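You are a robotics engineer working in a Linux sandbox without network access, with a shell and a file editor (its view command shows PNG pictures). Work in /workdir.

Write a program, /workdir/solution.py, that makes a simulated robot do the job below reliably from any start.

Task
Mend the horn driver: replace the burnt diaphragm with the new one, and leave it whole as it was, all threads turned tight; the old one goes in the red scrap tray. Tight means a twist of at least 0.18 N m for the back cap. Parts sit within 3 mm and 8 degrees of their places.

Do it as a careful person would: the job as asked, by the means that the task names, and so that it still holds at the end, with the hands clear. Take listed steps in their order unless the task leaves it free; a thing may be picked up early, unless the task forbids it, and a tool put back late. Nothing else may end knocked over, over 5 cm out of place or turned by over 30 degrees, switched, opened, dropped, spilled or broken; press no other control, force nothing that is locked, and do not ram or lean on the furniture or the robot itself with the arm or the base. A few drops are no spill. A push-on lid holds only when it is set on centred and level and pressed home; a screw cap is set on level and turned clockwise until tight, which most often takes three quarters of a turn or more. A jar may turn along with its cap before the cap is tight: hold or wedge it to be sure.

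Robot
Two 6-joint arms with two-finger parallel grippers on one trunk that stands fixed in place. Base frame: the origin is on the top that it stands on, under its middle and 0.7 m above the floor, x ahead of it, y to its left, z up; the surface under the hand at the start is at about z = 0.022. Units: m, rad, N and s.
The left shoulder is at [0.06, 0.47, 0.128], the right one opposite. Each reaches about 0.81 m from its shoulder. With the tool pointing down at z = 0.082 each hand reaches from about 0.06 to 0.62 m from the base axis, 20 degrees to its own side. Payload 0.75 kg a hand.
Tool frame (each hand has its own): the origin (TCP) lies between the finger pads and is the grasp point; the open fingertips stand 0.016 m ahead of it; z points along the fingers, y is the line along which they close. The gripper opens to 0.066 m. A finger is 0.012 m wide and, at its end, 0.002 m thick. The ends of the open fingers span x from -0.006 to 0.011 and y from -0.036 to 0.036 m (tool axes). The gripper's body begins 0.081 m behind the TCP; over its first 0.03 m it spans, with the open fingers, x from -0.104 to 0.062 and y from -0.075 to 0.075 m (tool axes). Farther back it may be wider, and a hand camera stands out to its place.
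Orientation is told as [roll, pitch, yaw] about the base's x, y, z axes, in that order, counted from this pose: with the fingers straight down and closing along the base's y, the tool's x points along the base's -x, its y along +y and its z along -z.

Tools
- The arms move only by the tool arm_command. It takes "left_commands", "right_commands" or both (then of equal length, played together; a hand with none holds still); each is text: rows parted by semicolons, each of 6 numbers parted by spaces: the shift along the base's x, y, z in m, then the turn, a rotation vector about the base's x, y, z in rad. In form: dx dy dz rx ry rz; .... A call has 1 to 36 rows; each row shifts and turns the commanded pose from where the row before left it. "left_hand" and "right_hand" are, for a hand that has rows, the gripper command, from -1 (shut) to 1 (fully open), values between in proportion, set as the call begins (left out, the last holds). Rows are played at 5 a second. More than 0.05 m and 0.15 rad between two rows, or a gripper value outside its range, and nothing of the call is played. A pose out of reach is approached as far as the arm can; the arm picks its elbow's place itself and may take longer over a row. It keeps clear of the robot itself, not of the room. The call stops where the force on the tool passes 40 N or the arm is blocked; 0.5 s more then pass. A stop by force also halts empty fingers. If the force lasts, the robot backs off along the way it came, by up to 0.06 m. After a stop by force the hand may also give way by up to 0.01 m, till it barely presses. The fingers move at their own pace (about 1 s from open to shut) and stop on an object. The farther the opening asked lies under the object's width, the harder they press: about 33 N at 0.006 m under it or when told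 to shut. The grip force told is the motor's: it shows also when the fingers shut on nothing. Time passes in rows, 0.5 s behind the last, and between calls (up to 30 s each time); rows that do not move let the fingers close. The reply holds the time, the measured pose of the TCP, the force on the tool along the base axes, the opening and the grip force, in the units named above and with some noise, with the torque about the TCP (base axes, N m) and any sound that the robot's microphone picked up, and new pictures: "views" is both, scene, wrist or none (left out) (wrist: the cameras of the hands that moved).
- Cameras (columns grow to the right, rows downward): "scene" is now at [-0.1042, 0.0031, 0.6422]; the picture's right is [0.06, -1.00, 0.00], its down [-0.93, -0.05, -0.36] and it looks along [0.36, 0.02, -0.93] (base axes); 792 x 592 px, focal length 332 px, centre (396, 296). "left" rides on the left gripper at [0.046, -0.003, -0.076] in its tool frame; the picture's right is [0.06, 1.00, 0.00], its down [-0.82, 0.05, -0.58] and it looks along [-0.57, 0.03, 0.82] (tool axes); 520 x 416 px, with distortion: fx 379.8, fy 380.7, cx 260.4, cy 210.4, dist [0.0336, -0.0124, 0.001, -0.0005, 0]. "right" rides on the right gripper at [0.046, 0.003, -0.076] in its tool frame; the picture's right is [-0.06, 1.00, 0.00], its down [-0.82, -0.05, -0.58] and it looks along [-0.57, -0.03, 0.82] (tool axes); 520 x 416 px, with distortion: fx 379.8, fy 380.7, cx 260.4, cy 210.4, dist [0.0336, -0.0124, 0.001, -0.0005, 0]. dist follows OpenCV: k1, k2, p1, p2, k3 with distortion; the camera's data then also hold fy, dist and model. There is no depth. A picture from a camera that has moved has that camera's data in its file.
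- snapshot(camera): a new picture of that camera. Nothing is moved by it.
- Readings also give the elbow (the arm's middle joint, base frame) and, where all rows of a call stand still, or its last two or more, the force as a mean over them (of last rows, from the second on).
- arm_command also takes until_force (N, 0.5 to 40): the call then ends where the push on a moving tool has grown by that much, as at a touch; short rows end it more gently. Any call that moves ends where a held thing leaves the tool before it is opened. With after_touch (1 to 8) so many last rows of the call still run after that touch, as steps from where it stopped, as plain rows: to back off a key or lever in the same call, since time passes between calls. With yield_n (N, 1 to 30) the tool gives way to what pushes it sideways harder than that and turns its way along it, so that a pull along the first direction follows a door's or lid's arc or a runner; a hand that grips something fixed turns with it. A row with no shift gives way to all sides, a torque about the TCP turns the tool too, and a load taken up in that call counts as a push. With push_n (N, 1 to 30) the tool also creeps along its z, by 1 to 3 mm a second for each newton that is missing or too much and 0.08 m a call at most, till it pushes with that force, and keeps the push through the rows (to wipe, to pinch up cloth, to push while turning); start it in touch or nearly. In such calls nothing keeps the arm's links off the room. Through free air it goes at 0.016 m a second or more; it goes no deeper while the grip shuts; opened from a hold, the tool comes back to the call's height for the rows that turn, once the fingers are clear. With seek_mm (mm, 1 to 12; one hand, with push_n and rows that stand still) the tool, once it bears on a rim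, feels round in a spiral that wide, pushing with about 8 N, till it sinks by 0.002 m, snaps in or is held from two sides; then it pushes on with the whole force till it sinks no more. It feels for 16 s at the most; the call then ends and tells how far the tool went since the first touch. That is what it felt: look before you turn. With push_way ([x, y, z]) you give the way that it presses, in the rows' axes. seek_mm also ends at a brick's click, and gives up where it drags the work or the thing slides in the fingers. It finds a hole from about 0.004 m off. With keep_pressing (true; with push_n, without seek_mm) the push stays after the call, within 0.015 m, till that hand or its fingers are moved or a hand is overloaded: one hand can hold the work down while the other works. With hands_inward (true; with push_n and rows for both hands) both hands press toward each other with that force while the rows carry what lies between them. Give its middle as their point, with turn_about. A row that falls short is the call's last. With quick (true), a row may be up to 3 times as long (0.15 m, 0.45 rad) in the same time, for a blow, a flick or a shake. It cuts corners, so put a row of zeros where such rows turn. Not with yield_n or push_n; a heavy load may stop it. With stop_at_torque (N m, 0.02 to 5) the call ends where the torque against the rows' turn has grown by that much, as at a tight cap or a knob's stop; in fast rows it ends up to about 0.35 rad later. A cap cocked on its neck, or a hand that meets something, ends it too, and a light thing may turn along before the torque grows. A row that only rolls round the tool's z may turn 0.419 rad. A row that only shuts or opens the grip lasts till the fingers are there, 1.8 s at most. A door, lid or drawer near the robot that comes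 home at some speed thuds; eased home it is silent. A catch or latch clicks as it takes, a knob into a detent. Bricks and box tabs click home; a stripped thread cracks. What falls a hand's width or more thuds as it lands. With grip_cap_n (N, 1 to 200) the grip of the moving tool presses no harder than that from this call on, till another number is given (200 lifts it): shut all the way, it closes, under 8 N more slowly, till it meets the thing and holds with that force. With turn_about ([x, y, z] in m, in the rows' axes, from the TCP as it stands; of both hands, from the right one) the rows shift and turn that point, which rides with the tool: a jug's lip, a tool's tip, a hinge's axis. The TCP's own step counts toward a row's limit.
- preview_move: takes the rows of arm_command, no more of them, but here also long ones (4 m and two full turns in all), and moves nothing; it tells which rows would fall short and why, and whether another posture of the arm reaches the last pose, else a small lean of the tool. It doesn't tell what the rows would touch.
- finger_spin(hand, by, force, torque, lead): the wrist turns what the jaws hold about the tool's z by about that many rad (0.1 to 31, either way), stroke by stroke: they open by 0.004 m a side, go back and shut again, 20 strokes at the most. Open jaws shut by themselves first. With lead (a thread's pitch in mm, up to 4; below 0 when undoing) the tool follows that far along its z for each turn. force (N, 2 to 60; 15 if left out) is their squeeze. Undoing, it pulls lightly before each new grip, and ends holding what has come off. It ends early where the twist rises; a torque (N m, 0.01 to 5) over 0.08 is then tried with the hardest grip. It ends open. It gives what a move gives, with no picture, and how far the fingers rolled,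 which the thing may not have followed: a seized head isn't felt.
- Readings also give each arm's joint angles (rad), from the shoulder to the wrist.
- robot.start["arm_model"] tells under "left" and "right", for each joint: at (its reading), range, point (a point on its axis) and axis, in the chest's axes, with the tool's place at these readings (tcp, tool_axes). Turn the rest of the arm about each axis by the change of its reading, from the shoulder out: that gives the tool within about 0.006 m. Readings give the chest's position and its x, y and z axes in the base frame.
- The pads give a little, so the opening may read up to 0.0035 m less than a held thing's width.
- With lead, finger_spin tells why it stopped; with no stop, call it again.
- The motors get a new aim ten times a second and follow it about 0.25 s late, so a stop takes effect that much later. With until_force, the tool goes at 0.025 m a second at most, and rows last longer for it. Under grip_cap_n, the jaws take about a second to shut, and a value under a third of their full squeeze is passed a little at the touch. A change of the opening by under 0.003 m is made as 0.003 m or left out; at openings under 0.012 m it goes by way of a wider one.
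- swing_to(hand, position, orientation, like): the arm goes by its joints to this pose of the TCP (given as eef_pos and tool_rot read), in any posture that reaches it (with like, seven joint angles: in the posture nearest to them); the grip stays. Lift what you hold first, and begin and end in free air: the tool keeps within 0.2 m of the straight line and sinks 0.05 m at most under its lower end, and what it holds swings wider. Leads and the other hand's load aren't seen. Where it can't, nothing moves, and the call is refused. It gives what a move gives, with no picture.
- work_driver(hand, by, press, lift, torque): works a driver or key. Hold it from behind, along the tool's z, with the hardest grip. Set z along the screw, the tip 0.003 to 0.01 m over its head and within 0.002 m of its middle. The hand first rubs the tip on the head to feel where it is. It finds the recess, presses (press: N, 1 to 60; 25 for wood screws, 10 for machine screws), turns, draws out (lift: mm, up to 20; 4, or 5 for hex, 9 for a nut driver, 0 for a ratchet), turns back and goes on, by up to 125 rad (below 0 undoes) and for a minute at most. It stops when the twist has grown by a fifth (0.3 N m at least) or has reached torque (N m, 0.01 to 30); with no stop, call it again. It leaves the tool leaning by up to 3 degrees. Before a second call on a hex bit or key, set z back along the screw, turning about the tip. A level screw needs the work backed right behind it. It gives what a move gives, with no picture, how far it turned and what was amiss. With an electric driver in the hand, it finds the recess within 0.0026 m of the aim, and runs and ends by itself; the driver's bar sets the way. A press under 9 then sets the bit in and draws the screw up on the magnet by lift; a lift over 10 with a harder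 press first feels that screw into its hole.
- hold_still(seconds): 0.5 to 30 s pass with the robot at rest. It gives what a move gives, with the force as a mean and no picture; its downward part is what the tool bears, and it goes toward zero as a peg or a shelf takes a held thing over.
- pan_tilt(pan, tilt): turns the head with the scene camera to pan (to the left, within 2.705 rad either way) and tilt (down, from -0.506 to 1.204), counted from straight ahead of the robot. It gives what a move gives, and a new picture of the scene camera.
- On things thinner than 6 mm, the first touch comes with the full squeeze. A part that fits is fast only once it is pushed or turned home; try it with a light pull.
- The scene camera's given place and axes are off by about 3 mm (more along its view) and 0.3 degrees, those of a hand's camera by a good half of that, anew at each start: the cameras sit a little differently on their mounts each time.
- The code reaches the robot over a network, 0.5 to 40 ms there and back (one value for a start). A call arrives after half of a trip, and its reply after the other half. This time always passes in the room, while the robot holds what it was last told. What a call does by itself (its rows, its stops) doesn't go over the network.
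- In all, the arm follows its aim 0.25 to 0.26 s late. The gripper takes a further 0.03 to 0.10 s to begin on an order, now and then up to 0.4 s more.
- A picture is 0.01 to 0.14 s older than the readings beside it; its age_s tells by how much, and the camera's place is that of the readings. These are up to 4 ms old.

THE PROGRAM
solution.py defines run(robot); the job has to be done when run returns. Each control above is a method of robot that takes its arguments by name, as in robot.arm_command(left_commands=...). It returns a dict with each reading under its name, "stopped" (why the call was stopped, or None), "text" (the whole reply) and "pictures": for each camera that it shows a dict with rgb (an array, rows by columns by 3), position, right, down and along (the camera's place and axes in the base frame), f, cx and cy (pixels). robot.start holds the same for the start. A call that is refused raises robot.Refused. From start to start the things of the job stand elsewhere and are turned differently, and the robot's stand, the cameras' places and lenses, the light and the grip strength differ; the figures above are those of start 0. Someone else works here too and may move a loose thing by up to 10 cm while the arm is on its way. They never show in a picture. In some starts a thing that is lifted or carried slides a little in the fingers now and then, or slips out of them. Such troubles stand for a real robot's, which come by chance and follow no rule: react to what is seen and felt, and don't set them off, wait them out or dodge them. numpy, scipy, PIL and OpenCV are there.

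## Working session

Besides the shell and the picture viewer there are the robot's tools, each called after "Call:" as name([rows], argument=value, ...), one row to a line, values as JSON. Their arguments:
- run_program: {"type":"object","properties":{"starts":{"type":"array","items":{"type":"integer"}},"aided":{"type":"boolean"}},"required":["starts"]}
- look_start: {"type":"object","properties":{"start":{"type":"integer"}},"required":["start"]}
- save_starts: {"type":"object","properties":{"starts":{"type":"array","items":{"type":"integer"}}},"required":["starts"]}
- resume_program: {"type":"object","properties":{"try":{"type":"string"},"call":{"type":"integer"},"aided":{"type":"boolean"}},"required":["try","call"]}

Start 0 reads:
clock: 0.0
left_eef_pos: [0.3494, 0.0449, 0.2246]
left_tool_rot: [0.016, 0.01, -0.005]
left_contact_force: [-0.1, 0.4, -0.8]
left_moment: [-0.03, 0.03, 0.0]
left_gripper_width: 0.066
left_grip_force: 0.1
left_joint angles: [0.972, 0.684, 0.0, 0.543, 0.0, 1.934, 0.967]
left_elbow: [0.193, 0.2753, 0.3231]
right_eef_pos: [0.3221, -0.3189, 0.2659]
right_tool_rot: [-0.005, 0.011, 0.002]
right_contact_force: [0.0, 0.1, 0.0]
right_moment: [0.02, -0.02, 0.02]
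right_gripper_width: 0.066
right_grip_force: 0.0
right_joint angles: [0.522, -0.175, 0.0, 1.639, 0.002, 1.689, 0.52]
right_elbow: [0.066, -0.4671, 0.434]
chest position: [0.0001, 0.0002, 0.128]
chest axes: [[1.0, -0.0002, 0.0], [0.0002, 1.0, 0.0], [0.0, 0.0, 1.0]]
head pan, tilt: [0.056, 1.201]
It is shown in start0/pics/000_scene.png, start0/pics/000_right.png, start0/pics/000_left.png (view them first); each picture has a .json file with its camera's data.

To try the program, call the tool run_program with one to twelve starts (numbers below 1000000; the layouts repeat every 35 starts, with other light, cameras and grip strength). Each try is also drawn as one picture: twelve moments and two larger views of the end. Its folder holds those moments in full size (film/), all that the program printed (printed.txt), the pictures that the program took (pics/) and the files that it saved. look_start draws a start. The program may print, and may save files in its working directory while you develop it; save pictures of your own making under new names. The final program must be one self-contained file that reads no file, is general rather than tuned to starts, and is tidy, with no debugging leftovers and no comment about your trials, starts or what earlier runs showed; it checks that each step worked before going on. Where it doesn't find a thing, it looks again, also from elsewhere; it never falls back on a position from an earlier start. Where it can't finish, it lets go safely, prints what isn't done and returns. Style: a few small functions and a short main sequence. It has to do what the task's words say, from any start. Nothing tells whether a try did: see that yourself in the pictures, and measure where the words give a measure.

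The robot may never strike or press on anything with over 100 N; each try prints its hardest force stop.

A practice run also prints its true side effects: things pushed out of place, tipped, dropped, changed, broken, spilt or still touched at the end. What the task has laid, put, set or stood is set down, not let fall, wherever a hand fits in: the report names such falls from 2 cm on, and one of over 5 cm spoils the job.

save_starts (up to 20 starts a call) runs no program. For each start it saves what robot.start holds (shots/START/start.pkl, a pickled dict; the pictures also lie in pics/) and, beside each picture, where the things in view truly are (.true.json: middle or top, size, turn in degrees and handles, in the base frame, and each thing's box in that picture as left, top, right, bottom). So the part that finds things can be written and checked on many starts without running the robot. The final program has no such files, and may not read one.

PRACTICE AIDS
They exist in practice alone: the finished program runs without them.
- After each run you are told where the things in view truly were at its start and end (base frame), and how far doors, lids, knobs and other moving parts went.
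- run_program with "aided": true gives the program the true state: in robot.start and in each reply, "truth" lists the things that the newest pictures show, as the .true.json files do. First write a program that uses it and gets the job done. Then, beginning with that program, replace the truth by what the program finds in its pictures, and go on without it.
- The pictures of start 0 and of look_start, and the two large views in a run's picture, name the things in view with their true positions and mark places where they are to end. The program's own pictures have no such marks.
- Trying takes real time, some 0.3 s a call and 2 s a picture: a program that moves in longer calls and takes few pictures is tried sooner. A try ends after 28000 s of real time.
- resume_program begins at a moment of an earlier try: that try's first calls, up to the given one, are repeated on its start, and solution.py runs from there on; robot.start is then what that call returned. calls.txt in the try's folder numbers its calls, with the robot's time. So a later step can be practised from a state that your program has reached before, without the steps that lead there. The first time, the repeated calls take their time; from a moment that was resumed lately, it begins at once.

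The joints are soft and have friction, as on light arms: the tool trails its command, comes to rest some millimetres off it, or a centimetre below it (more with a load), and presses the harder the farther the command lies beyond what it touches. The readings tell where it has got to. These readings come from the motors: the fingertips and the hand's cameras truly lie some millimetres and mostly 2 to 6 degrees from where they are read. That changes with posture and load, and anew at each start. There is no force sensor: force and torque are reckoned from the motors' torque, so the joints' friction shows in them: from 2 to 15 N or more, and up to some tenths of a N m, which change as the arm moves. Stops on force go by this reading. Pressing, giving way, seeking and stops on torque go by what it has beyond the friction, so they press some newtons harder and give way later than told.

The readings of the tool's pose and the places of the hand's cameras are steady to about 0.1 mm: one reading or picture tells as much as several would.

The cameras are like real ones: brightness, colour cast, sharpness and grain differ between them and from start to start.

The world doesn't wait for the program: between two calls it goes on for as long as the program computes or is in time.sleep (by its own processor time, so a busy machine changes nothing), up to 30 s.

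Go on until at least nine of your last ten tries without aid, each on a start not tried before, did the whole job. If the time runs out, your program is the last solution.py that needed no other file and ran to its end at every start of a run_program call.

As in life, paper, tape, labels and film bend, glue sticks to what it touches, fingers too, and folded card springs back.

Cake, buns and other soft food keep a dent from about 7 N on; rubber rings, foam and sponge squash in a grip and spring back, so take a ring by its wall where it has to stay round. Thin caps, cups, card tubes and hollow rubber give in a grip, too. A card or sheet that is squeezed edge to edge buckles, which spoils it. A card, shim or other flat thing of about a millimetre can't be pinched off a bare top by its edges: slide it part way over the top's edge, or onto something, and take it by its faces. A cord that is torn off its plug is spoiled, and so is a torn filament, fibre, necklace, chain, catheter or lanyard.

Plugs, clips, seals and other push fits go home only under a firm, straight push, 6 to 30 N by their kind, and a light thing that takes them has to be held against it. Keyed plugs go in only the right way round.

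```bash
cd /workdir; ls -laR . | head -50; cat start0/pics/*.json; nproc; python3 -c "import cv2, scipy, numpy; print(cv2.__version__, scipy.__version__, numpy.__version__)"
```

```text
.:
total 16
drwxr-xr-x  4 agent agent 4096 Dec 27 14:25 .
drwxr-xr-x 22 root  root  4096 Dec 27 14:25 ..
drwxr-xr-x  2 agent agent 4096 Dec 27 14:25 pics
drwxr-xr-x  3 agent agent 4096 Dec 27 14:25 start0

./pics:
total 8
drwxr-xr-x 2 agent agent 4096 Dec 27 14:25 .
drwxr-xr-x 4 agent agent 4096 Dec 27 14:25 ..

./start0:
total 12
drwxr-xr-x 3 agent agent 4096 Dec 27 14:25 .
drwxr-xr-x 4 agent agent 4096 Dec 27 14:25 ..
drwxr-xr-x 2 agent agent 4096 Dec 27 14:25 pics

./start0/pics:
total 1304
drwxr-xr-x 2 agent agent   4096 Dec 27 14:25 .
drwxr-xr-x 3 agent agent   4096 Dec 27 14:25 ..
-rw-r--r-- 1 agent agent    275 Jan  1  1970 000_left.json
-rw-r--r-- 1 agent agent 264271 Jan  1  1970 000_left.png
-rw-r--r-- 1 agent agent    278 Jan  1  1970 000_right.json
-rw-r--r-- 1 agent agent 315760 Jan  1  1970 000_right.png
-rw-r--r-- 1 agent agent    198 Jan  1  1970 000_scene.json
-rw-r--r-- 1 agent agent 726863 Jan  1  1970 000_scene.png
{"position": [0.3043, 0.0411, 0.3008], "right": [-0.0548, 0.9984, 0.0168], "down": [0.8232, 0.0357, 0.5667], "along": [0.5652, 0.045, -0.8238], "f": 379.8, "cx": 260.4, "cy": 210.4, "fy": 380.7, "dist": [0.0336, -0.0124, 0.001, -0.0005, 0], "model": "radial", "age_s": 0.094}{"position": [0.2764, -0.3153, 0.3423], "right": [0.0571, 0.9984, -0.0047], "down": [0.8228, -0.0444, 0.5666], "along": [0.5655, -0.0363, -0.824], "f": 379.8, "cx": 260.4, "cy": 210.4, "fy": 380.7, "dist": [0.0336, -0.0124, 0.001, -0.0005, 0], "model": "radial", "age_s": 0.087}{"position": [-0.1042, 0.0031, 0.6422], "right": [0.0556, -0.9985, 0.0], "down": [-0.9306, -0.0518, -0.3624], "along":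 [0.3618, 0.0202, -0.932], "f": 331.5, "cx": 396.0, "cy": 296.0, "age_s": 0.103}2
4.12.0 1.16.1 2.3.5
```

View /workdir/start0/pics/000_scene.png

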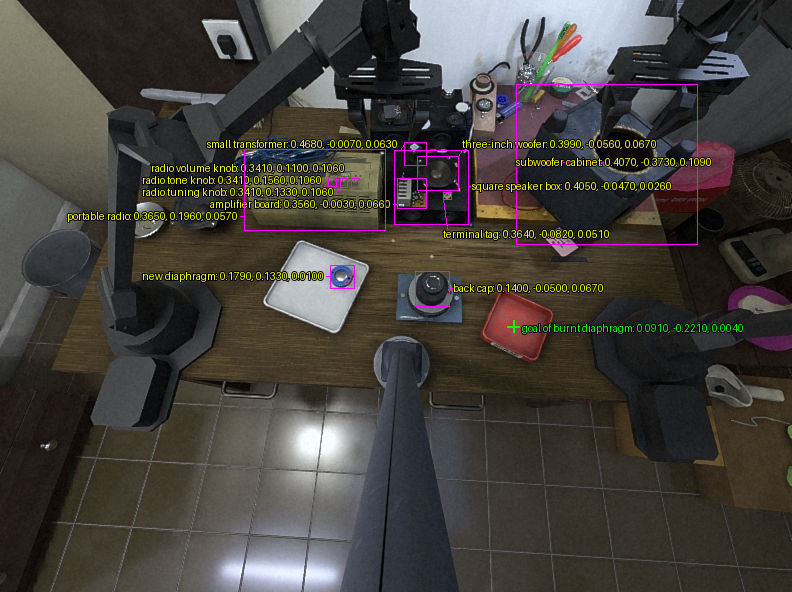

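View /workdir/start0/pics/000_right.png

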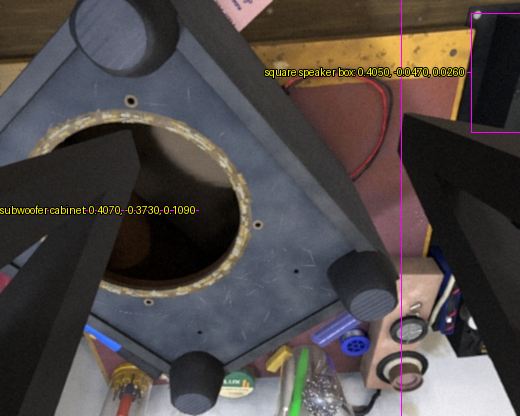

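View /workdir/start0/pics/000_left.png

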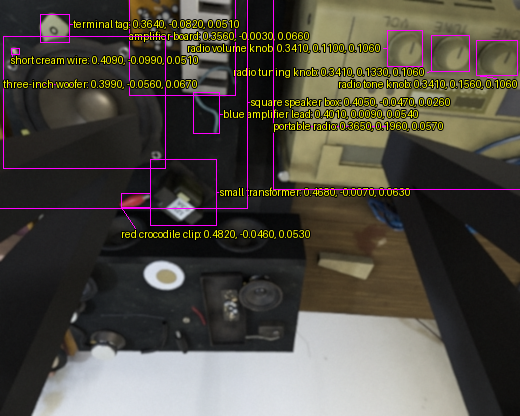

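Call:
save_starts(starts=[0,1,2,3,4,5,6,7,8,9,10,11,12,13,14,15,16,17,18,19])

```text
shots/0: start.pkl, pics/000_scene.true.json, pics/000_right.true.json, pics/000_left.true.json
shots/1: start.pkl, pics/000_scene.true.json, pics/000_right.true.json, pics/000_left.true.json
shots/2: start.pkl, pics/000_scene.true.json, pics/000_right.true.json, pics/000_left.true.json
shots/3: start.pkl, pics/000_scene.true.json, pics/000_right.true.json, pics/000_left.true.json
shots/4: start.pkl, pics/000_scene.true.json, pics/000_right.true.json, pics/000_left.true.json
shots/5: start.pkl, pics/000_scene.true.json, pics/000_right.true.json, pics/000_left.true.json
shots/6: start.pkl, pics/000_scene.true.json, pics/000_right.true.json, pics/000_left.true.json
shots/7: start.pkl, pics/000_scene.true.json, pics/000_right.true.json, pics/000_left.true.json
shots/8: start.pkl, pics/000_scene.true.json, pics/000_right.true.json, pics/000_left.true.json
shots/9: start.pkl, pics/000_scene.true.json, pics/000_right.true.json, pics/000_left.true.json
shots/10: start.pkl, pics/000_scene.true.json, pics/000_right.true.json, pics/000_left.true.json
shots/11: start.pkl, pics/000_scene.true.json, pics/000_right.true.json, pics/000_left.true.json
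shots/12: start.pkl, pics/000_scene.true.json, pics/000_right.true.json, pics/000_left.true.json
shots/13: start.pkl, pics/000_scene.true.json, pics/000_right.true.json, pics/000_left.true.json
shots/14: start.pkl, pics/000_scene.true.json, pics/000_right.true.json, pics/000_left.true.json
shots/15: start.pkl, pics/000_scene.true.json, pics/000_right.true.json, pics/000_left.true.json
shots/16: start.pkl, pics/000_scene.true.json, pics/000_right.true.json, pics/000_left.true.json
shots/17: start.pkl, pics/000_scene.true.json, pics/000_right.true.json, pics/000_left.true.json
shots/18: start.pkl, pics/000_scene.true.json, pics/000_right.true.json, pics/000_left.true.json
shots/19: start.pkl, pics/000_scene.true.json, pics/000_right.true.json, pics/000_left.true.json
```

Call:
save_starts(starts=[20,21,22,23,24,25,26,27,28,29,30,31,32,33,34])

```text
shots/20: start.pkl, pics/000_scene.true.json, pics/000_right.true.json, pics/000_left.true.json
shots/21: start.pkl, pics/000_scene.true.json, pics/000_right.true.json, pics/000_left.true.json
shots/22: start.pkl, pics/000_scene.true.json, pics/000_right.true.json, pics/000_left.true.json
shots/23: start.pkl, pics/000_scene.true.json, pics/000_right.true.json, pics/000_left.true.json
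shots/24: start.pkl, pics/000_scene.true.json, pics/000_right.true.json, pics/000_left.true.json
shots/25: start.pkl, pics/000_scene.true.json, pics/000_right.true.json, pics/000_left.true.json
shots/26: start.pkl, pics/000_scene.true.json, pics/000_right.true.json, pics/000_left.true.json
shots/27: start.pkl, pics/000_scene.true.json, pics/000_right.true.json, pics/000_left.true.json
shots/28: start.pkl, pics/000_scene.true.json, pics/000_right.true.json, pics/000_left.true.json
shots/29: start.pkl, pics/000_scene.true.json, pics/000_right.true.json, pics/000_left.true.json
shots/30: start.pkl, pics/000_scene.true.json, pics/000_right.true.json, pics/000_left.true.json
shots/31: start.pkl, pics/000_scene.true.json, pics/000_right.true.json, pics/000_left.true.json
shots/32: start.pkl, pics/000_scene.true.json, pics/000_right.true.json, pics/000_left.true.json
shots/33: start.pkl, pics/000_scene.true.json, pics/000_right.true.json, pics/000_left.true.json
shots/34: start.pkl, pics/000_scene.true.json, pics/000_right.true.json, pics/000_left.true.json
```

```bash
cd /workdir; ls shots/0 shots/0/pics; cat shots/0/pics/000_scene.true.json; python3 -c "
import pickle
s=pickle.load(open('shots/0/start.pkl','rb'))
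for k,v in s.items():
    if k=='pictures':
        for c,p in v.items(): print(c,{a:(b if a!='rgb' else b.shape) for a,b in p.items()})
    else: print(k,repr(v))
"
```

```text
shots/0:
pics
start.pkl

shots/0/pics:
000_left.json
000_left.png
000_left.true.json
000_right.json
000_right.png
000_right.true.json
000_scene.json
000_scene.png
000_scene.true.json
{"time_s": 0.0, "things": [{"name": "new diaphragm", "centre": [0.179, 0.133, 0.01], "size": [0.045, 0.045, 0.01], "yaw": -109.0, "tilt": 0, "foot_top_z": [0.005, 0.015], "box": [330, 265, 354, 288]}, {"name": "back cap", "centre": [0.14, -0.05, 0.067], "size": [0.06, 0.06, 0.045], "yaw": -90.0, "tilt": 0, "foot_top_z": [0.045, 0.09], "box": [415, 271, 449, 306]}, {"name": "scrap", "top": [0.091, -0.221, 0.004], "size": [0.104, 0.104], "yaw": -114.0}, {"name": "radio volume knob", "centre": [0.341, 0.11, 0.106], "handles": [[0.341, 0.11, 0.109]], "moves": "turns", "axis": [0.0, 0.0, -1.0], "pivot": [0.341, 0.11, 0.1], "now": 0.0, "shut_open": [0.0, 270.0], "box": [351, 178, 359, 187]}, {"name": "radio tuning knob", "centre": [0.341, 0.133, 0.106], "handles": [[0.341, 0.133, 0.109]], "moves": "turns", "axis": [0.0, 0.0, -1.0], "pivot": [0.341, 0.133, 0.1], "now": 0.0, "shut_open": [0.0, 270.0], "box": [340, 178, 347, 187]}, {"name": "radio tone knob", "centre": [0.341, 0.156, 0.106], "handles": [[0.341, 0.156, 0.109]], "moves": "turns", "axis": [0.0, 0.0, -1.0], "pivot": [0.341, 0.156, 0.1], "now": 0.0, "shut_open": [0.0, 270.0], "box": [328, 177, 336, 186]}, {"name": "amplifier board", "centre": [0.356, -0.003, 0.066], "size": [0.066, 0.053, 0.032], "yaw": -90.0, "tilt": 0, "foot_top_z": [0.05, 0.082], "box": [397, 178, 426, 208]}, {"name": "blue amplifier lead", "centre": [0.401, 0.009, 0.054], "corners": [[0.418,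 0.015, 0.051], [0.418, 0.015, 0.051], [0.384, 0.001, 0.062], [0.384, 0.001, 0.062]], "top_z": 0.062}, {"name": "three-inch woofer", "centre": [0.399, -0.056, 0.067], "size": [0.083, 0.083, 0.034], "yaw": -78.0, "tilt": 0, "foot_top_z": [0.05, 0.084], "box": [417, 156, 458, 190]}, {"name": "subwoofer cabinet", "centre": [0.407, -0.373, 0.109], "size": [0.172, 0.211, 0.173], "yaw": -54.0, "tilt": 0, "foot_top_z": [0.022, 0.195], "box": [516, 84, 697, 244]}, {"name": "small transformer", "centre": [0.468, -0.007, 0.063], "size": [0.042, 0.03, 0.026], "yaw": -132.0, "tilt": 0, "foot_top_z": [0.05, 0.076], "box": [404, 142, 426, 165]}, {"name": "terminal tag", "centre": [0.364, -0.082, 0.051], "size": [0.019, 0.014, 0.001], "yaw": -40.0, "tilt": 0, "foot_top_z": [0.05, 0.051], "box": [443, 192, 451, 199]}, {"name": "square speaker box", "centre": [0.405, -0.047, 0.026], "size": [0.156, 0.16, 0.048], "yaw": -90.0, "tilt": 0, "foot_top_z": [0.002, 0.05], "box": [394, 150, 468, 224]}, {"name": "short cream wire", "centre": [0.409, -0.099, 0.051], "size": [0.02, 0.07, 0.003], "yaw": -90.0, "tilt": 0, "foot_top_z": [0.05, 0.053]}, {"name": "red crocodile clip", "centre": [0.482, -0.046, 0.053], "size": [0.022, 0.007, 0.006], "yaw": 118.0, "tilt": 0, "foot_top_z": [0.05, 0.056]}, {"name": "portable radio", "centre": [0.365, 0.196, 0.057], "size": [0.277, 0.131, 0.113], "yaw": -90.0, "tilt": 0, "foot_top_z": [0.0, 0.113], "box": [244, 149, 385, 230]}]}stopped None
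text 'clock: 0.0\nleft_eef_pos: [0.3494, 0.0449, 0.2246]\nleft_tool_rot: [0.016, 0.01, -0.005]\nleft_contact_force: [-0.1, 0.4, -0.8]\nleft_moment: [-0.03, 0.03, 0.0]\nleft_gripper_width: 0.066\nleft_grip_force: 0.1\nleft_joint angles: [0.972, 0.684, 0.0, 0.543, 0.0, 1.934, 0.967]\nleft_elbow: [0.193, 0.2753, 0.3231]\nright_eef_pos: [0.3221, -0.3189, 0.2659]\nright_tool_rot: [-0.005, 0.011, 0.002]\nright_contact_force: [0.0, 0.1, 0.0]\nright_moment: [0.02, -0.02, 0.02]\nright_gripper_width: 0.066\nright_grip_force: 0.0\nright_joint angles: [0.522, -0.175, 0.0, 1.639, 0.002, 1.689, 0.52]\nright_elbow: [0.066, -0.4671, 0.434]\nchest position: [0.0001, 0.0002, 0.128]\nchest axes: [[1.0, -0.0002, 0.0], [0.0002, 1.0, 0.0], [0.0, 0.0, 1.0]]\nhead pan, tilt: [0.056, 1.201]'
clock 0.0
left_eef_pos [0.3494, 0.0449, 0.2246]
left_tool_rot [0.016, 0.01, -0.005]
left_contact_force [-0.1, 0.4, -0.8]
left_moment [-0.03, 0.03, 0.0]
left_gripper_width 0.066
left_grip_force 0.1
left_joint angles [0.972, 0.684, 0.0, 0.543, 0.0, 1.934, 0.967]
left_elbow [0.193, 0.2753, 0.3231]
right_eef_pos [0.3221, -0.3189, 0.2659]
right_tool_rot [-0.005, 0.011, 0.002]
right_contact_force [0.0, 0.1, 0.0]
right_moment [0.02, -0.02, 0.02]
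right_gripper_width 0.066
right_grip_force 0.0
right_joint angles [0.522, -0.175, 0.0, 1.639, 0.002, 1.689, 0.52]
right_elbow [0.066, -0.4671, 0.434]
chest position [0.0001, 0.0002, 0.128]
chest axes [[1.0, -0.0002, 0.0], [0.0002, 1.0, 0.0], [0.0, 0.0, 1.0]]
head pan, tilt [0.056, 1.201]
scene {'position': array([-0.1042,  0.0031,  0.6422]), 'right': array([ 0.0556, -0.9985,  0.    ]), 'down': array([-0.9306, -0.0518, -0.3624]), 'along': array([ 0.3618,  0.0202, -0.932 ]), 'f': 331.5, 'cx': 396.0, 'cy': 296.0, 'age_s': 0.103, 'rgb': (592, 792, 3)}
right {'position': array([ 0.2764, -0.3153,  0.3423]), 'right': array([ 0.0571,  0.9984, -0.0047]), 'down': array([ 0.8228, -0.0444,  0.5666]), 'along': array([ 0.5655, -0.0363, -0.824 ]), 'f': 379.8, 'cx': 260.4, 'cy': 210.4, 'fy': 380.7, 'dist': array([ 0.0336, -0.0124,  0.001 , -0.0005,  0.    ]), 'model': 'radial', 'age_s': 0.087, 'rgb': (416, 520, 3)}
left {'position': array([0.3043, 0.0411, 0.3008]), 'right': array([-0.0548,  0.9984,  0.0168]), 'down': array([0.8232, 0.0357, 0.5667]), 'along': array([ 0.5652,  0.045 , -0.8238]), 'f': 379.8, 'cx': 260.4, 'cy': 210.4, 'fy': 380.7, 'dist': array([ 0.0336, -0.0124,  0.001 , -0.0005,  0.    ]), 'model': 'radial', 'age_s': 0.094, 'rgb': (416, 520, 3)}
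arm_model {'left': {'at': [0.97285, 0.68347, 0.0, 0.54332, 0.0, 1.93435, 0.96656], 'range': [[-3.05433, 3.05433], [-1.81514, 1.22173], [0.0, 0.0], [0.03491, 3.10669], [-3.05433, 3.05433], [-1.8326, 2.19911], [-3.05433, 3.05433]], 'point': [[0.06, 0.47, -0.048], [0.06, 0.47, 0.0], [0.06, 0.47, 0.0], [0.1927, 0.2753, 0.195], [0.2987, 0.1197, 0.2625], [0.3517, 0.0418, 0.2962], [0.3505, 0.0435, 0.1915]], 'axis': [[0.0, 0.0, -1.0], [0.8265, 0.563, 0.0], [0.0, 0.0, 0.0], [0.8265, 0.563, 0.0], [-0.53, 0.778, -0.3373], [0.8265, 0.563, -0.0001], [0.011, -0.016, 0.9998]], 'slides': [False, False, False, False, False, False, False], 'tcp': [0.3495, 0.045, 0.0965], 'tool_axes': [[-0.9999, 0.0054, 0.0103], [0.0056, 0.9999, 0.016], [-0.0102, 0.016, -0.9998]]}, 'right': {'at': [0.52273, -0.17418, 0.0, 1.63817, 0.0014, 1.68913, 0.52046], 'range': [[-3.05433, 3.05433], [-1.81514, 1.22173], [0.0, 0.0], [0.03491, 3.10669], [-3.05433, 3.05433], [-1.8326, 2.19911], [-3.05433, 3.05433]], 'point': [[0.06, -0.47, -0.048], [0.06, -0.47, 0.0], [0.06, -0.47, 0.0], [0.0658, -0.4667, 0.3058], [0.2381, -0.3674, 0.3271], [0.3242, -0.3178, 0.3378], [0.3231, -0.3183, 0.2331]], 'axis': [[0.0, 0.0, 1.0], [-0.4992, 0.8665, 0.0], [0.0, 0.0, 0.0], [-0.4992, 0.8665, 0.0], [0.8615, 0.4964, 0.1066], [-0.4993, 0.8664, 0.0013], [-0.0107, -0.0047, -0.9999]], 'slides': [False, False, False, False, False, False, False], 'tcp': [0.3222, -0.3187, 0.1381], 'tool_axes': [[-1.0, -0.0016, 0.0099], [-0.0017, 1.0, -0.0046], [-0.0099, -0.0047, -0.9999]]}}
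```

View /workdir/shots/0/pics/000_scene.png

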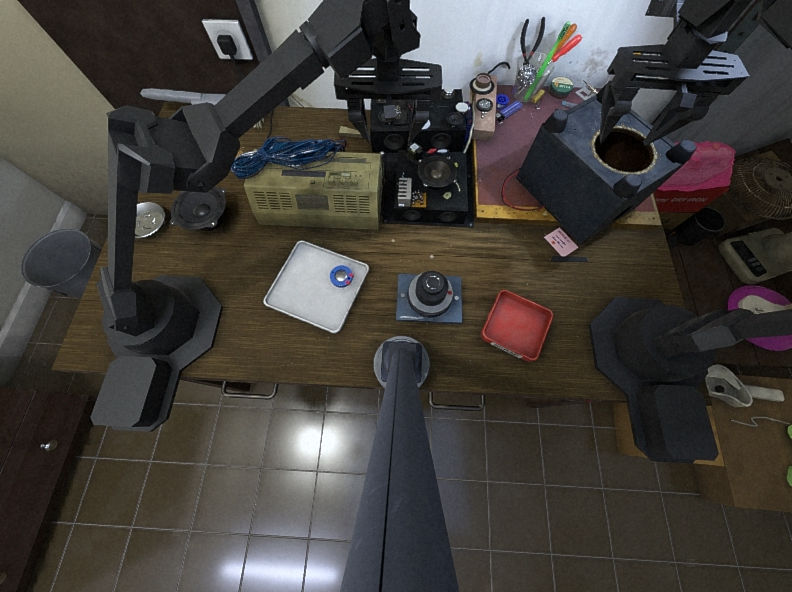

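```bash
cd /workdir; mkdir -p dev; cat > dev/m1.py <<'E'
import json,pickle,numpy as np,cv2
for s in range(35):
    t=json.load(open(f'shots/{s}/pics/000_scene.true.json'))
    st=pickle.load(open(f'shots/{s}/start.pkl','rb'))
    d={x['name']:x for x in t['things']}
    o=[]
    for n in ['new diaphragm','back cap','scrap']:
        x=d.get(n)
        o.append(f"{x.get('centre',x.get('top'))} {x['size']} {x['yaw']}" if x else 'NONE')
    print(s,' | '.join(o), st['left_eef_pos'],st['right_eef_pos'],st['head pan, tilt'],st['pictures']['scene']['position'])
    if s==0: base=set(d)
    if set(d)-base: print('   extra',set(d)-base)
for k in range(3):
  tiles=[]
  for s in range(12*k,12*k+12):
    if s<35:
        im=cv2.imread(f'shots/{s}/pics/000_scene.png')[140:420,170:630]
        cv2.putText(im,str(s),(5,20),0,0.7,(0,255,255),2)
    else: im=np.zeros_like(tiles[0])
    tiles.append(im)
  cv2.imwrite(f'dev/m{k}.png',np.vstack([np.hstack(tiles[i:i+3]) for i in range(0,12,3)]))
E
python3 dev/m1.py
```

```text
0 [0.179, 0.133, 0.01] [0.045, 0.045, 0.01] -109.0 | [0.14, -0.05, 0.067] [0.06, 0.06, 0.045] -90.0 | [0.091, -0.221, 0.004] [0.104, 0.104] -114.0 [0.3494, 0.0449, 0.2246] [0.3221, -0.3189, 0.2659] [0.056, 1.201] [-0.1042  0.0031  0.6422]
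1 [0.14, 0.127, 0.01] [0.045, 0.045, 0.01] -118.0 | [0.14, -0.05, 0.067] [0.06, 0.06, 0.045] -90.0 | [0.098, -0.233, 0.004] [0.104, 0.104] -58.0 [0.2872, 0.034, 0.2645] [0.2905, -0.3015, 0.3394] [-0.223, 1.114] [-0.0994 -0.0138  0.6473]
   extra {'radio mode slider'}
2 [0.175, 0.116, 0.01] [0.045, 0.045, 0.01] -104.0 | [0.14, -0.05, 0.067] [0.06, 0.06, 0.045] -90.0 | [0.157, -0.252, 0.004] [0.104, 0.104] -98.0 [0.3956, 0.4699, 0.2035] [0.315, -0.2748, 0.3377] [0.007, 1.091] [-9.630e-02  5.000e-04  6.487e-01]
   extra {'radio plug', 'hand brush', 'red speaker wire', 'radio cord', 'sanding block', 'insulating tape', 'screw dish', 'new four-inch woofer', 'black speaker wire', 'blue cable hank'}
3 [0.123, 0.143, 0.01] [0.045, 0.045, 0.01] -88.0 | [0.14, -0.05, 0.067] [0.06, 0.06, 0.045] -90.0 | [0.107, -0.221, 0.004] [0.104, 0.104] -121.0 [0.2879, 0.0149, 0.2249] [0.2906, -0.301, 0.3151] [-0.241, 0.998] [-0.0922 -0.0167  0.6549]
   extra {'horn driver magnet'}
4 [0.134, 0.13, 0.01] [0.045, 0.045, 0.01] -107.0 | [0.14, -0.05, 0.067] [0.06, 0.06, 0.045] -90.0 | [0.127, -0.25, 0.004] [0.104, 0.104] -81.0 [0.2881, 0.023, 0.2591] [0.3122, -0.3406, 0.2533] [-0.503, 1.127] [-0.1064 -0.0295  0.6464]
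   extra {'black speaker wire', 'black rubber strip', 'pink repair ticket', 'red speaker wire'}
5 [0.186, 0.146, 0.01] [0.045, 0.045, 0.01] -68.0 | [0.14, -0.05, 0.067] [0.06, 0.06, 0.045] -90.0 | [0.1, -0.26, 0.004] [0.104, 0.104] -66.0 [0.3953, 0.4697, 0.2038] [0.2894, -0.3015, 0.3153] [-0.45, 1.201] [-0.1096 -0.0243  0.6422]
   extra {'black rubber strip', 'pink repair ticket', 'hand brush', 'red speaker wire', 'radio cord', 'sanding block', 'insulating tape', 'screw dish', 'new four-inch woofer', 'black speaker wire', 'blue cable hank'}
6 [0.193, 0.136, 0.01] [0.045, 0.045, 0.01] -82.0 | [0.14, -0.05, 0.067] [0.06, 0.06, 0.045] -90.0 | [0.126, -0.244, 0.004] [0.104, 0.104] -99.0 [0.2846, 0.0464, 0.2591] [0.4026, -0.3629, 0.2619] [-0.183, 1.201] [-0.1051 -0.0103  0.6422]
   extra {'black speaker wire', 'radio mode slider', 'red speaker wire'}
7 [0.157, 0.139, 0.01] [0.045, 0.045, 0.01] -105.0 | [0.14, -0.05, 0.067] [0.06, 0.06, 0.045] -90.0 | [0.074, -0.237, 0.004] [0.104, 0.104] -107.0 [0.2861, 0.0372, 0.2708] [0.2936, -0.2983, 0.3331] [-0.387, 1.201] [-0.1081 -0.0211  0.6419]
   extra {'radio mode slider'}
8 [0.117, 0.171, 0.01] [0.045, 0.045, 0.01] -115.0 | [0.14, 0.0, 0.067] [0.06, 0.06, 0.045] -90.0 | [0.138, -0.203, 0.004] [0.104, 0.104] -72.0 [0.3215, 0.144, 0.2261] [0.3043, -0.1796, 0.291] [-0.099, 1.201] [-0.1043 -0.0055  0.6422]
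   extra {'radio mode slider', 'blue cable hank'}
9 [0.162, 0.147, 0.01] [0.045, 0.045, 0.01] -81.0 | [0.14, -0.05, 0.067] [0.06, 0.06, 0.045] -90.0 | [0.069, -0.248, 0.004] [0.104, 0.104] -69.0 [0.2879, 0.0041, 0.2244] [0.3299, -0.373, 0.2545] [-0.112, 1.152] [-0.1009 -0.0066  0.645 ]
   extra {'pink repair ticket', 'horn driver magnet'}
10 [0.142, 0.187, 0.01] [0.045, 0.045, 0.01] -80.0 | [0.14, 0.0, 0.067] [0.06, 0.06, 0.045] -90.0 | [0.158, -0.178, 0.004] [0.104, 0.104] -81.0 [0.3345, 0.1106, 0.2476] [0.3273, -0.1324, 0.2568] [-0.086, 1.201] [-0.1043 -0.0048  0.6421]
   extra {'black speaker wire', 'radio mode slider', 'red speaker wire'}
11 [0.137, 0.134, 0.01] [0.045, 0.045, 0.01] -118.0 | [0.14, -0.05, 0.067] [0.06, 0.06, 0.045] -90.0 | [0.083, -0.227, 0.004] [0.104, 0.104] -76.0 [0.2872, 0.0225, 0.225] [0.3908, -0.4233, 0.2628] [-0.405, 1.201] [-0.1086 -0.022   0.6421]
   extra {'radio mode slider', 'horn driver magnet'}
12 [0.155, 0.163, 0.01] [0.045, 0.045, 0.01] -70.0 | [0.14, -0.05, 0.067] [0.06, 0.06, 0.045] -90.0 | [0.118, -0.224, 0.004] [0.104, 0.104] -57.0 [0.2871, 0.0218, 0.2244] [0.3097, -0.2813, 0.335] [-0.339, 1.031] [-0.0961 -0.0225  0.6527]
   extra {'radio mode slider'}
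13 [0.123, 0.144, 0.01] [0.045, 0.045, 0.01] -94.0 | [0.14, -0.05, 0.067] [0.06, 0.06, 0.045] -90.0 | [0.066, -0.225, 0.004] [0.104, 0.104] -105.0 [0.3962, 0.4696, 0.25] [0.3705, -0.2994, 0.2557] [-0.407, 1.131] [-0.1041 -0.0241  0.6462]
   extra {'black rubber strip', 'pink repair ticket', 'hand brush', 'red speaker wire', 'radio cord', 'sanding block', 'insulating tape', 'new four-inch woofer', 'black speaker wire', 'blue cable hank'}
14 [0.103, 0.152, 0.01] [0.045, 0.045, 0.01] -105.0 | [0.14, 0.0, 0.067] [0.06, 0.06, 0.045] -90.0 | [0.064, -0.138, 0.004] [0.104, 0.104] -89.0 [0.3281, 0.1294, 0.2659] [0.3358, -0.1081, 0.2254] [-0.127, 1.199] [-0.1044 -0.0071  0.6423]
   extra {'black speaker wire', 'white crocodile clip', 'radio mode slider', 'red speaker wire'}
15 [0.12, 0.14, 0.01] [0.045, 0.045, 0.01] -107.0 | [0.14, -0.05, 0.067] [0.06, 0.06, 0.045] -90.0 | [0.127, -0.22, 0.004] [0.104, 0.104] -123.0 [0.3511, 0.0332, 0.2246] [0.3426, -0.3015, 0.2899] [-0.127, 1.169] [-0.1023 -0.0073  0.6439]
   extra {'white crocodile clip'}
16 [0.195, 0.101, 0.01] [0.045, 0.045, 0.01] -97.0 | [0.14, -0.05, 0.067] [0.06, 0.06, 0.045] -90.0 | [0.141, -0.249, 0.004] [0.104, 0.104] -85.0 [0.2884, 0.0014, 0.2243] [0.3193, -0.3589, 0.2606] [-0.195, 1.154] [-0.1018 -0.0115  0.6448]
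   extra {'white crocodile clip', 'pink repair ticket', 'horn driver magnet'}
17 [0.11, 0.187, 0.01] [0.045, 0.045, 0.01] -108.0 | [0.14, 0.0, 0.067] [0.06, 0.06, 0.045] -90.0 | [0.077, -0.145, 0.004] [0.104, 0.104] -100.0 [0.3634, 0.205, 0.226] [0.3367, -0.1053, 0.2256] [0.01, 1.201] [-0.1041  0.0007  0.6422]
   extra {'black speaker wire', 'blue cable hank', 'red speaker wire'}
18 [0.174, 0.149, 0.01] [0.045, 0.045, 0.01] -97.0 | [0.14, -0.05, 0.067] [0.06, 0.06, 0.045] -90.0 | [0.111, -0.265, 0.004] [0.104, 0.104] -84.0 [0.3512, 0.0339, 0.2246] [0.2743, -0.2238, 0.3295] [-0.161, 1.136] [-0.1002 -0.0096  0.6458]
   extra {'radio mode slider'}
19 [0.1, 0.121, 0.01] [0.045, 0.045, 0.01] -96.0 | [0.14, -0.05, 0.067] [0.06, 0.06, 0.045] -90.0 | [0.058, -0.25, 0.004] [0.104, 0.104] -88.0 [0.3953, 0.4704, 0.2033] [0.288, -0.3035, 0.3503] [0.07, 1.201] [-0.1043  0.0039  0.6422]
   extra {'radio plug', 'pink repair ticket', 'hand brush', 'radio cord', 'sanding block', 'insulating tape', 'screw dish', 'new four-inch woofer', 'blue cable hank'}
20 [0.185, 0.189, 0.01] [0.045, 0.045, 0.01] -54.0 | [0.14, -0.05, 0.067] [0.06, 0.06, 0.045] -90.0 | [0.125, -0.246, 0.004] [0.104, 0.104] -119.0 [0.2831, 0.0555, 0.273] [0.3526, -0.3023, 0.2271] [-0.339, 1.119] [-0.1017 -0.0205  0.647 ]
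   extra {'black rubber strip', 'pink repair ticket', 'red speaker wire', 'black speaker wire', 'radio mode slider'}
21 [0.204, 0.083, 0.01] [0.045, 0.045, 0.01] -97.0 | [0.14, -0.05, 0.067] [0.06, 0.06, 0.045] -90.0 | [0.151, -0.271, 0.004] [0.104, 0.104] -64.0 [0.2878, -0.0041, 0.2217] [0.4068, -0.3801, 0.2568] [-0.377, 1.115] [-0.1023 -0.0228  0.6472]
   extra {'horn driver magnet'}
22 [0.129, 0.141, 0.01] [0.045, 0.045, 0.01] -77.0 | [0.14, -0.05, 0.067] [0.06, 0.06, 0.045] -90.0 | [0.091, -0.223, 0.004] [0.104, 0.104] -63.0 [0.2879, 0.0172, 0.2248] [0.2832, -0.3075, 0.3079] [-0.108, 1.152] [-0.101  -0.0064  0.6449]
   extra {'horn driver magnet'}
23 [0.201, 0.099, 0.01] [0.045, 0.045, 0.01] -89.0 | [0.14, -0.05, 0.067] [0.06, 0.06, 0.045] -90.0 | [0.11, -0.265, 0.004] [0.104, 0.104] -83.0 [0.3515, 0.0331, 0.2268] [0.308, -0.2829, 0.2924] [-0.553, 1.166] [-0.1103 -0.0306  0.6441]
   extra {'radio mode slider'}
24 [0.162, 0.165, 0.01] [0.045, 0.045, 0.01] -72.0 | [0.14, -0.05, 0.067] [0.06, 0.06, 0.045] -90.0 | [0.147, -0.235, 0.004] [0.104, 0.104] -82.0 [0.3474, 0.0595, 0.225] [0.2913, -0.2003, 0.3045] [-0.386, 1.157] [-0.1051 -0.0223  0.6439]
   extra {'white crocodile clip'}
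25 [0.154, 0.158, 0.01] [0.045, 0.045, 0.01] -93.0 | [0.14, -0.05, 0.067] [0.06, 0.06, 0.045] -90.0 | [0.059, -0.232, 0.004] [0.104, 0.104] -96.0 [0.3492, 0.0459, 0.2249] [0.3353, -0.3618, 0.3086] [-0.087, 1.201] [-0.1043 -0.0048  0.6421]
   extra {'radio mode slider'}
26 [0.122, 0.141, 0.01] [0.045, 0.045, 0.01] -120.0 | [0.14, -0.05, 0.067] [0.06, 0.06, 0.045] -90.0 | [0.089, -0.246, 0.004] [0.104, 0.104] -128.0 [0.2879, 0.018, 0.2247] [0.3294, -0.3506, 0.26] [-0.279, 1.192] [-0.1056 -0.0156  0.6427]
   extra {'pink repair ticket', 'horn driver magnet'}
27 [0.105, 0.128, 0.01] [0.045, 0.045, 0.01] -103.0 | [0.14, -0.05, 0.067] [0.06, 0.06, 0.045] -90.0 | [0.149, -0.261, 0.004] [0.104, 0.104] -123.0 [0.2866, 0.0312, 0.2574] [0.3363, -0.3693, 0.2568] [0.0, 1.052] [-0.0937 -0.      0.6512]
   extra {'black rubber strip', 'pink repair ticket', 'radio mode slider'}
28 [0.118, 0.151, 0.01] [0.045, 0.045, 0.01] -107.0 | [0.14, -0.05, 0.067] [0.06, 0.06, 0.045] -90.0 | [0.072, -0.197, 0.004] [0.104, 0.104] -90.0 [0.2883, 0.0139, 0.2248] [0.3878, -0.2853, 0.2268] [0.185, 1.154] [-0.1017  0.0109  0.6448]
   extra {'black speaker wire', 'red speaker wire'}
29 [0.186, 0.194, 0.01] [0.045, 0.045, 0.01] -79.0 | [0.14, 0.0, 0.067] [0.06, 0.06, 0.045] -90.0 | [0.127, -0.153, 0.004] [0.104, 0.104] -107.0 [0.3216, 0.1457, 0.266] [0.3174, -0.1545, 0.2262] [-0.134, 1.115] [-0.0985 -0.0083  0.6472]
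   extra {'black speaker wire', 'radio mode slider', 'red speaker wire'}
30 [0.195, 0.141, 0.01] [0.045, 0.045, 0.01] -77.0 | [0.14, -0.05, 0.067] [0.06, 0.06, 0.045] -90.0 | [0.12, -0.222, 0.004] [0.104, 0.104] -98.0 [0.2886, 0.0034, 0.2246] [0.3514, -0.2859, 0.2269] [0.038, 1.035] [-0.0927  0.0026  0.6524]
   extra {'black speaker wire', 'pink repair ticket', 'red speaker wire'}
31 [0.148, 0.125, 0.01] [0.045, 0.045, 0.01] -114.0 | [0.14, -0.05, 0.067] [0.06, 0.06, 0.045] -90.0 | [0.129, -0.253, 0.004] [0.104, 0.104] -95.0 [0.3965, 0.4695, 0.2619] [0.3371, -0.3774, 0.2658] [-0.148, 1.201] [-0.1047 -0.0082  0.6422]
   extra {'black rubber strip', 'pink repair ticket', 'hand brush', 'red speaker wire', 'radio cord', 'sanding block', 'insulating tape', 'screw dish', 'new four-inch woofer', 'black speaker wire', 'blue cable hank'}
32 [0.167, 0.144, 0.01] [0.045, 0.045, 0.01] -79.0 | [0.14, -0.05, 0.067] [0.06, 0.06, 0.045] -90.0 | [0.138, -0.267, 0.004] [0.104, 0.104] -116.0 [0.2874, 0.0201, 0.2248] [0.3019, -0.2889, 0.2848] [-0.222, 1.201] [-0.1055 -0.0123  0.6422]
   extra {'radio mode slider', 'horn driver magnet'}
33 [0.162, 0.12, 0.01] [0.045, 0.045, 0.01] -92.0 | [0.14, -0.05, 0.067] [0.06, 0.06, 0.045] -90.0 | [0.08, -0.242, 0.004] [0.104, 0.104] -71.0 [0.3965, 0.4705, 0.274] [0.3874, -0.3646, 0.28] [-0.131, 1.201] [-0.1045 -0.0072  0.6422]
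   extra {'black rubber strip', 'pink repair ticket', 'hand brush', 'red speaker wire', 'radio cord', 'sanding block', 'insulating tape', 'screw dish', 'new four-inch woofer', 'black speaker wire', 'blue cable hank', 'black flat screwdriver'}
34 [0.156, 0.143, 0.01] [0.045, 0.045, 0.01] -103.0 | [0.14, -0.05, 0.067] [0.06, 0.06, 0.045] -90.0 | [0.11, -0.266, 0.004] [0.104, 0.104] -102.0 [0.3958, 0.4708, 0.2209] [0.4189, -0.4132, 0.2269] [0.052, 1.176] [-0.1025  0.003   0.6435]
   extra {'black rubber strip', 'pink repair ticket', 'hand brush', 'red speaker wire', 'radio cord', 'sanding block', 'insulating tape', 'screw dish', 'new four-inch woofer', 'black speaker wire', 'blue cable hank', 'black flat screwdriver'}
```

View /workdir/dev/m0.png

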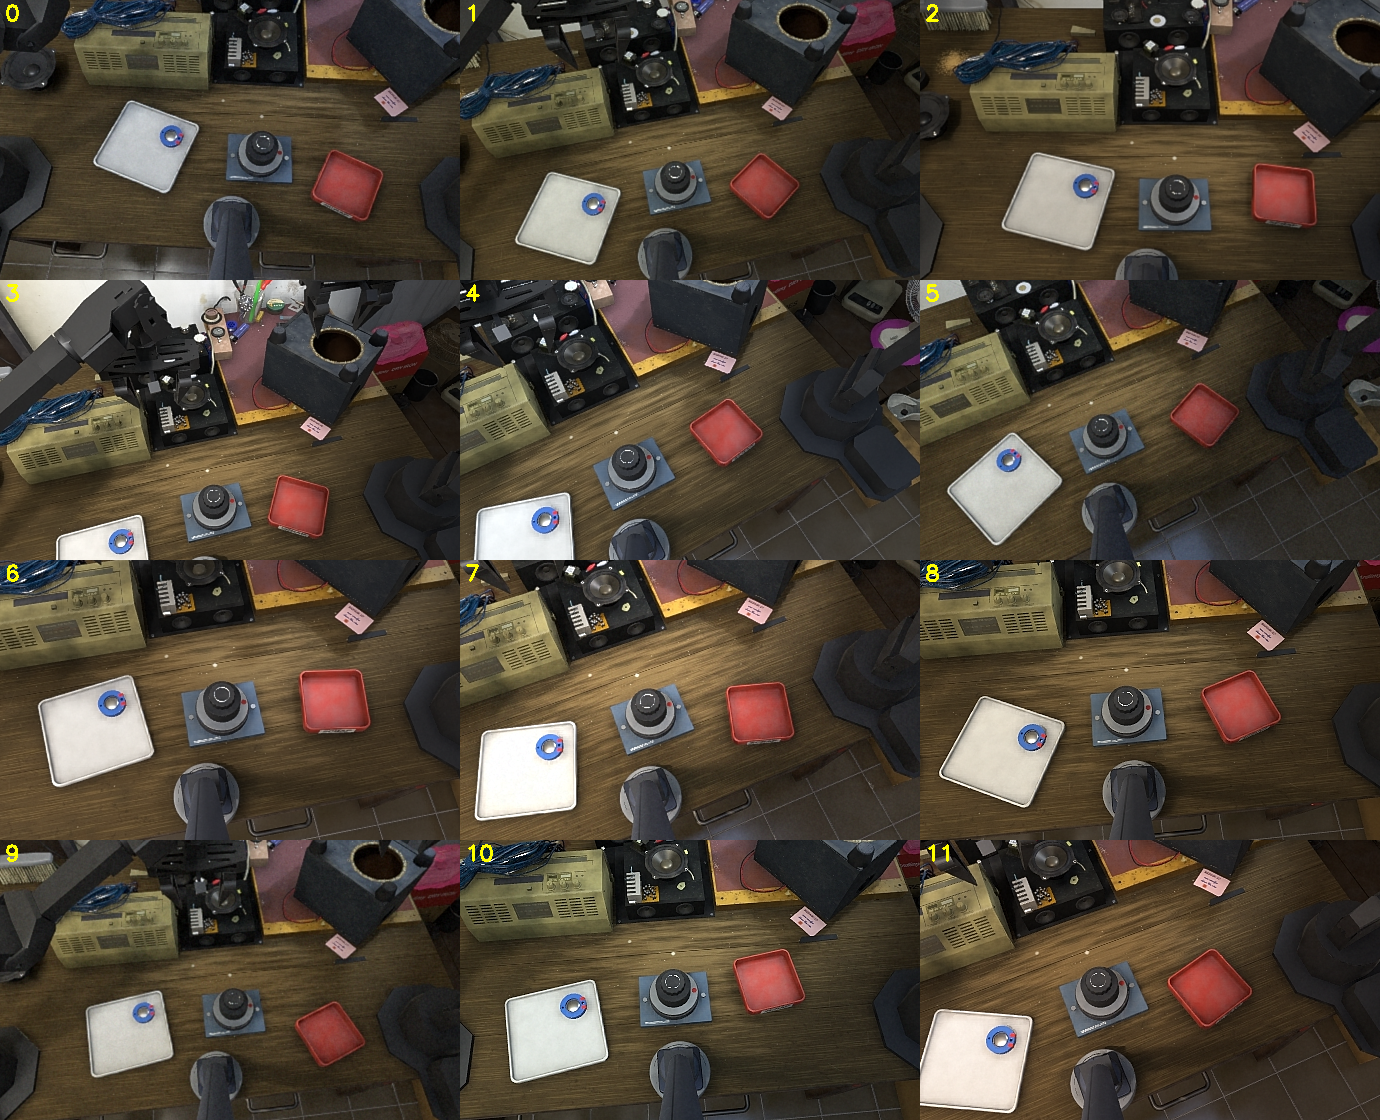

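```bash
cd /workdir; python3 -c "
import cv2,numpy as np
a=cv2.imread('shots/6/pics/000_scene.png')[230:380,240:460]
b=cv2.imread('shots/7/pics/000_scene.png')[245:395,220:440]
cv2.imwrite('dev/z.png',np.vstack([cv2.resize(x,None,fx=5,fy=5,interpolation=cv2.INTER_CUBIC) for x in (a,b)]))
"; grep -o '{"name": "horn driver magnet"[^}]*}' shots/*/pics/*.true.json | head
```

```text
shots/11/pics/000_left.true.json:{"name": "horn driver magnet", "centre": [0.14, -0.05, 0.036], "size": [0.13, 0.1, 0.071], "yaw": -90.0, "tilt": 0, "foot_top_z": [0.0, 0.071]}
shots/11/pics/000_right.true.json:{"name": "horn driver magnet", "centre": [0.14, -0.05, 0.036], "size": [0.13, 0.1, 0.071], "yaw": -90.0, "tilt": 0, "foot_top_z": [0.0, 0.071]}
shots/11/pics/000_scene.true.json:{"name": "horn driver magnet", "centre": [0.14, -0.05, 0.036], "size": [0.13, 0.1, 0.071], "yaw": -90.0, "tilt": 0, "foot_top_z": [0.0, 0.071], "box": [309, 261, 399, 338]}
shots/16/pics/000_left.true.json:{"name": "horn driver magnet", "centre": [0.14, -0.05, 0.036], "size": [0.13, 0.1, 0.071], "yaw": -90.0, "tilt": 0, "foot_top_z": [0.0, 0.071]}
shots/16/pics/000_right.true.json:{"name": "horn driver magnet", "centre": [0.14, -0.05, 0.036], "size": [0.13, 0.1, 0.071], "yaw": -90.0, "tilt": 0, "foot_top_z": [0.0, 0.071]}
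shots/16/pics/000_scene.true.json:{"name": "horn driver magnet", "centre": [0.14, -0.05, 0.036], "size": [0.13, 0.1, 0.071], "yaw": -90.0, "tilt": 0, "foot_top_z": [0.0, 0.071], "box": [361, 285, 426, 337]}
shots/21/pics/000_left.true.json:{"name": "horn driver magnet", "centre": [0.14, -0.05, 0.036], "size": [0.13, 0.1, 0.071], "yaw": -90.0, "tilt": 0, "foot_top_z": [0.0, 0.071]}
shots/21/pics/000_right.true.json:{"name": "horn driver magnet", "centre": [0.14, -0.05, 0.036], "size": [0.13, 0.1, 0.071], "yaw": -90.0, "tilt": 0, "foot_top_z": [0.0, 0.071]}
shots/21/pics/000_scene.true.json:{"name": "horn driver magnet", "centre": [0.14, -0.05, 0.036], "size": [0.13, 0.1, 0.071], "yaw": -90.0, "tilt": 0, "foot_top_z": [0.0, 0.071], "box": [323, 301, 403, 370]}
shots/22/pics/000_left.true.json:{"name": "horn driver magnet", "centre": [0.14, -0.05, 0.036], "size": [0.13, 0.1, 0.071], "yaw": -90.0, "tilt": 0, "foot_top_z": [0.0, 0.071]}
```

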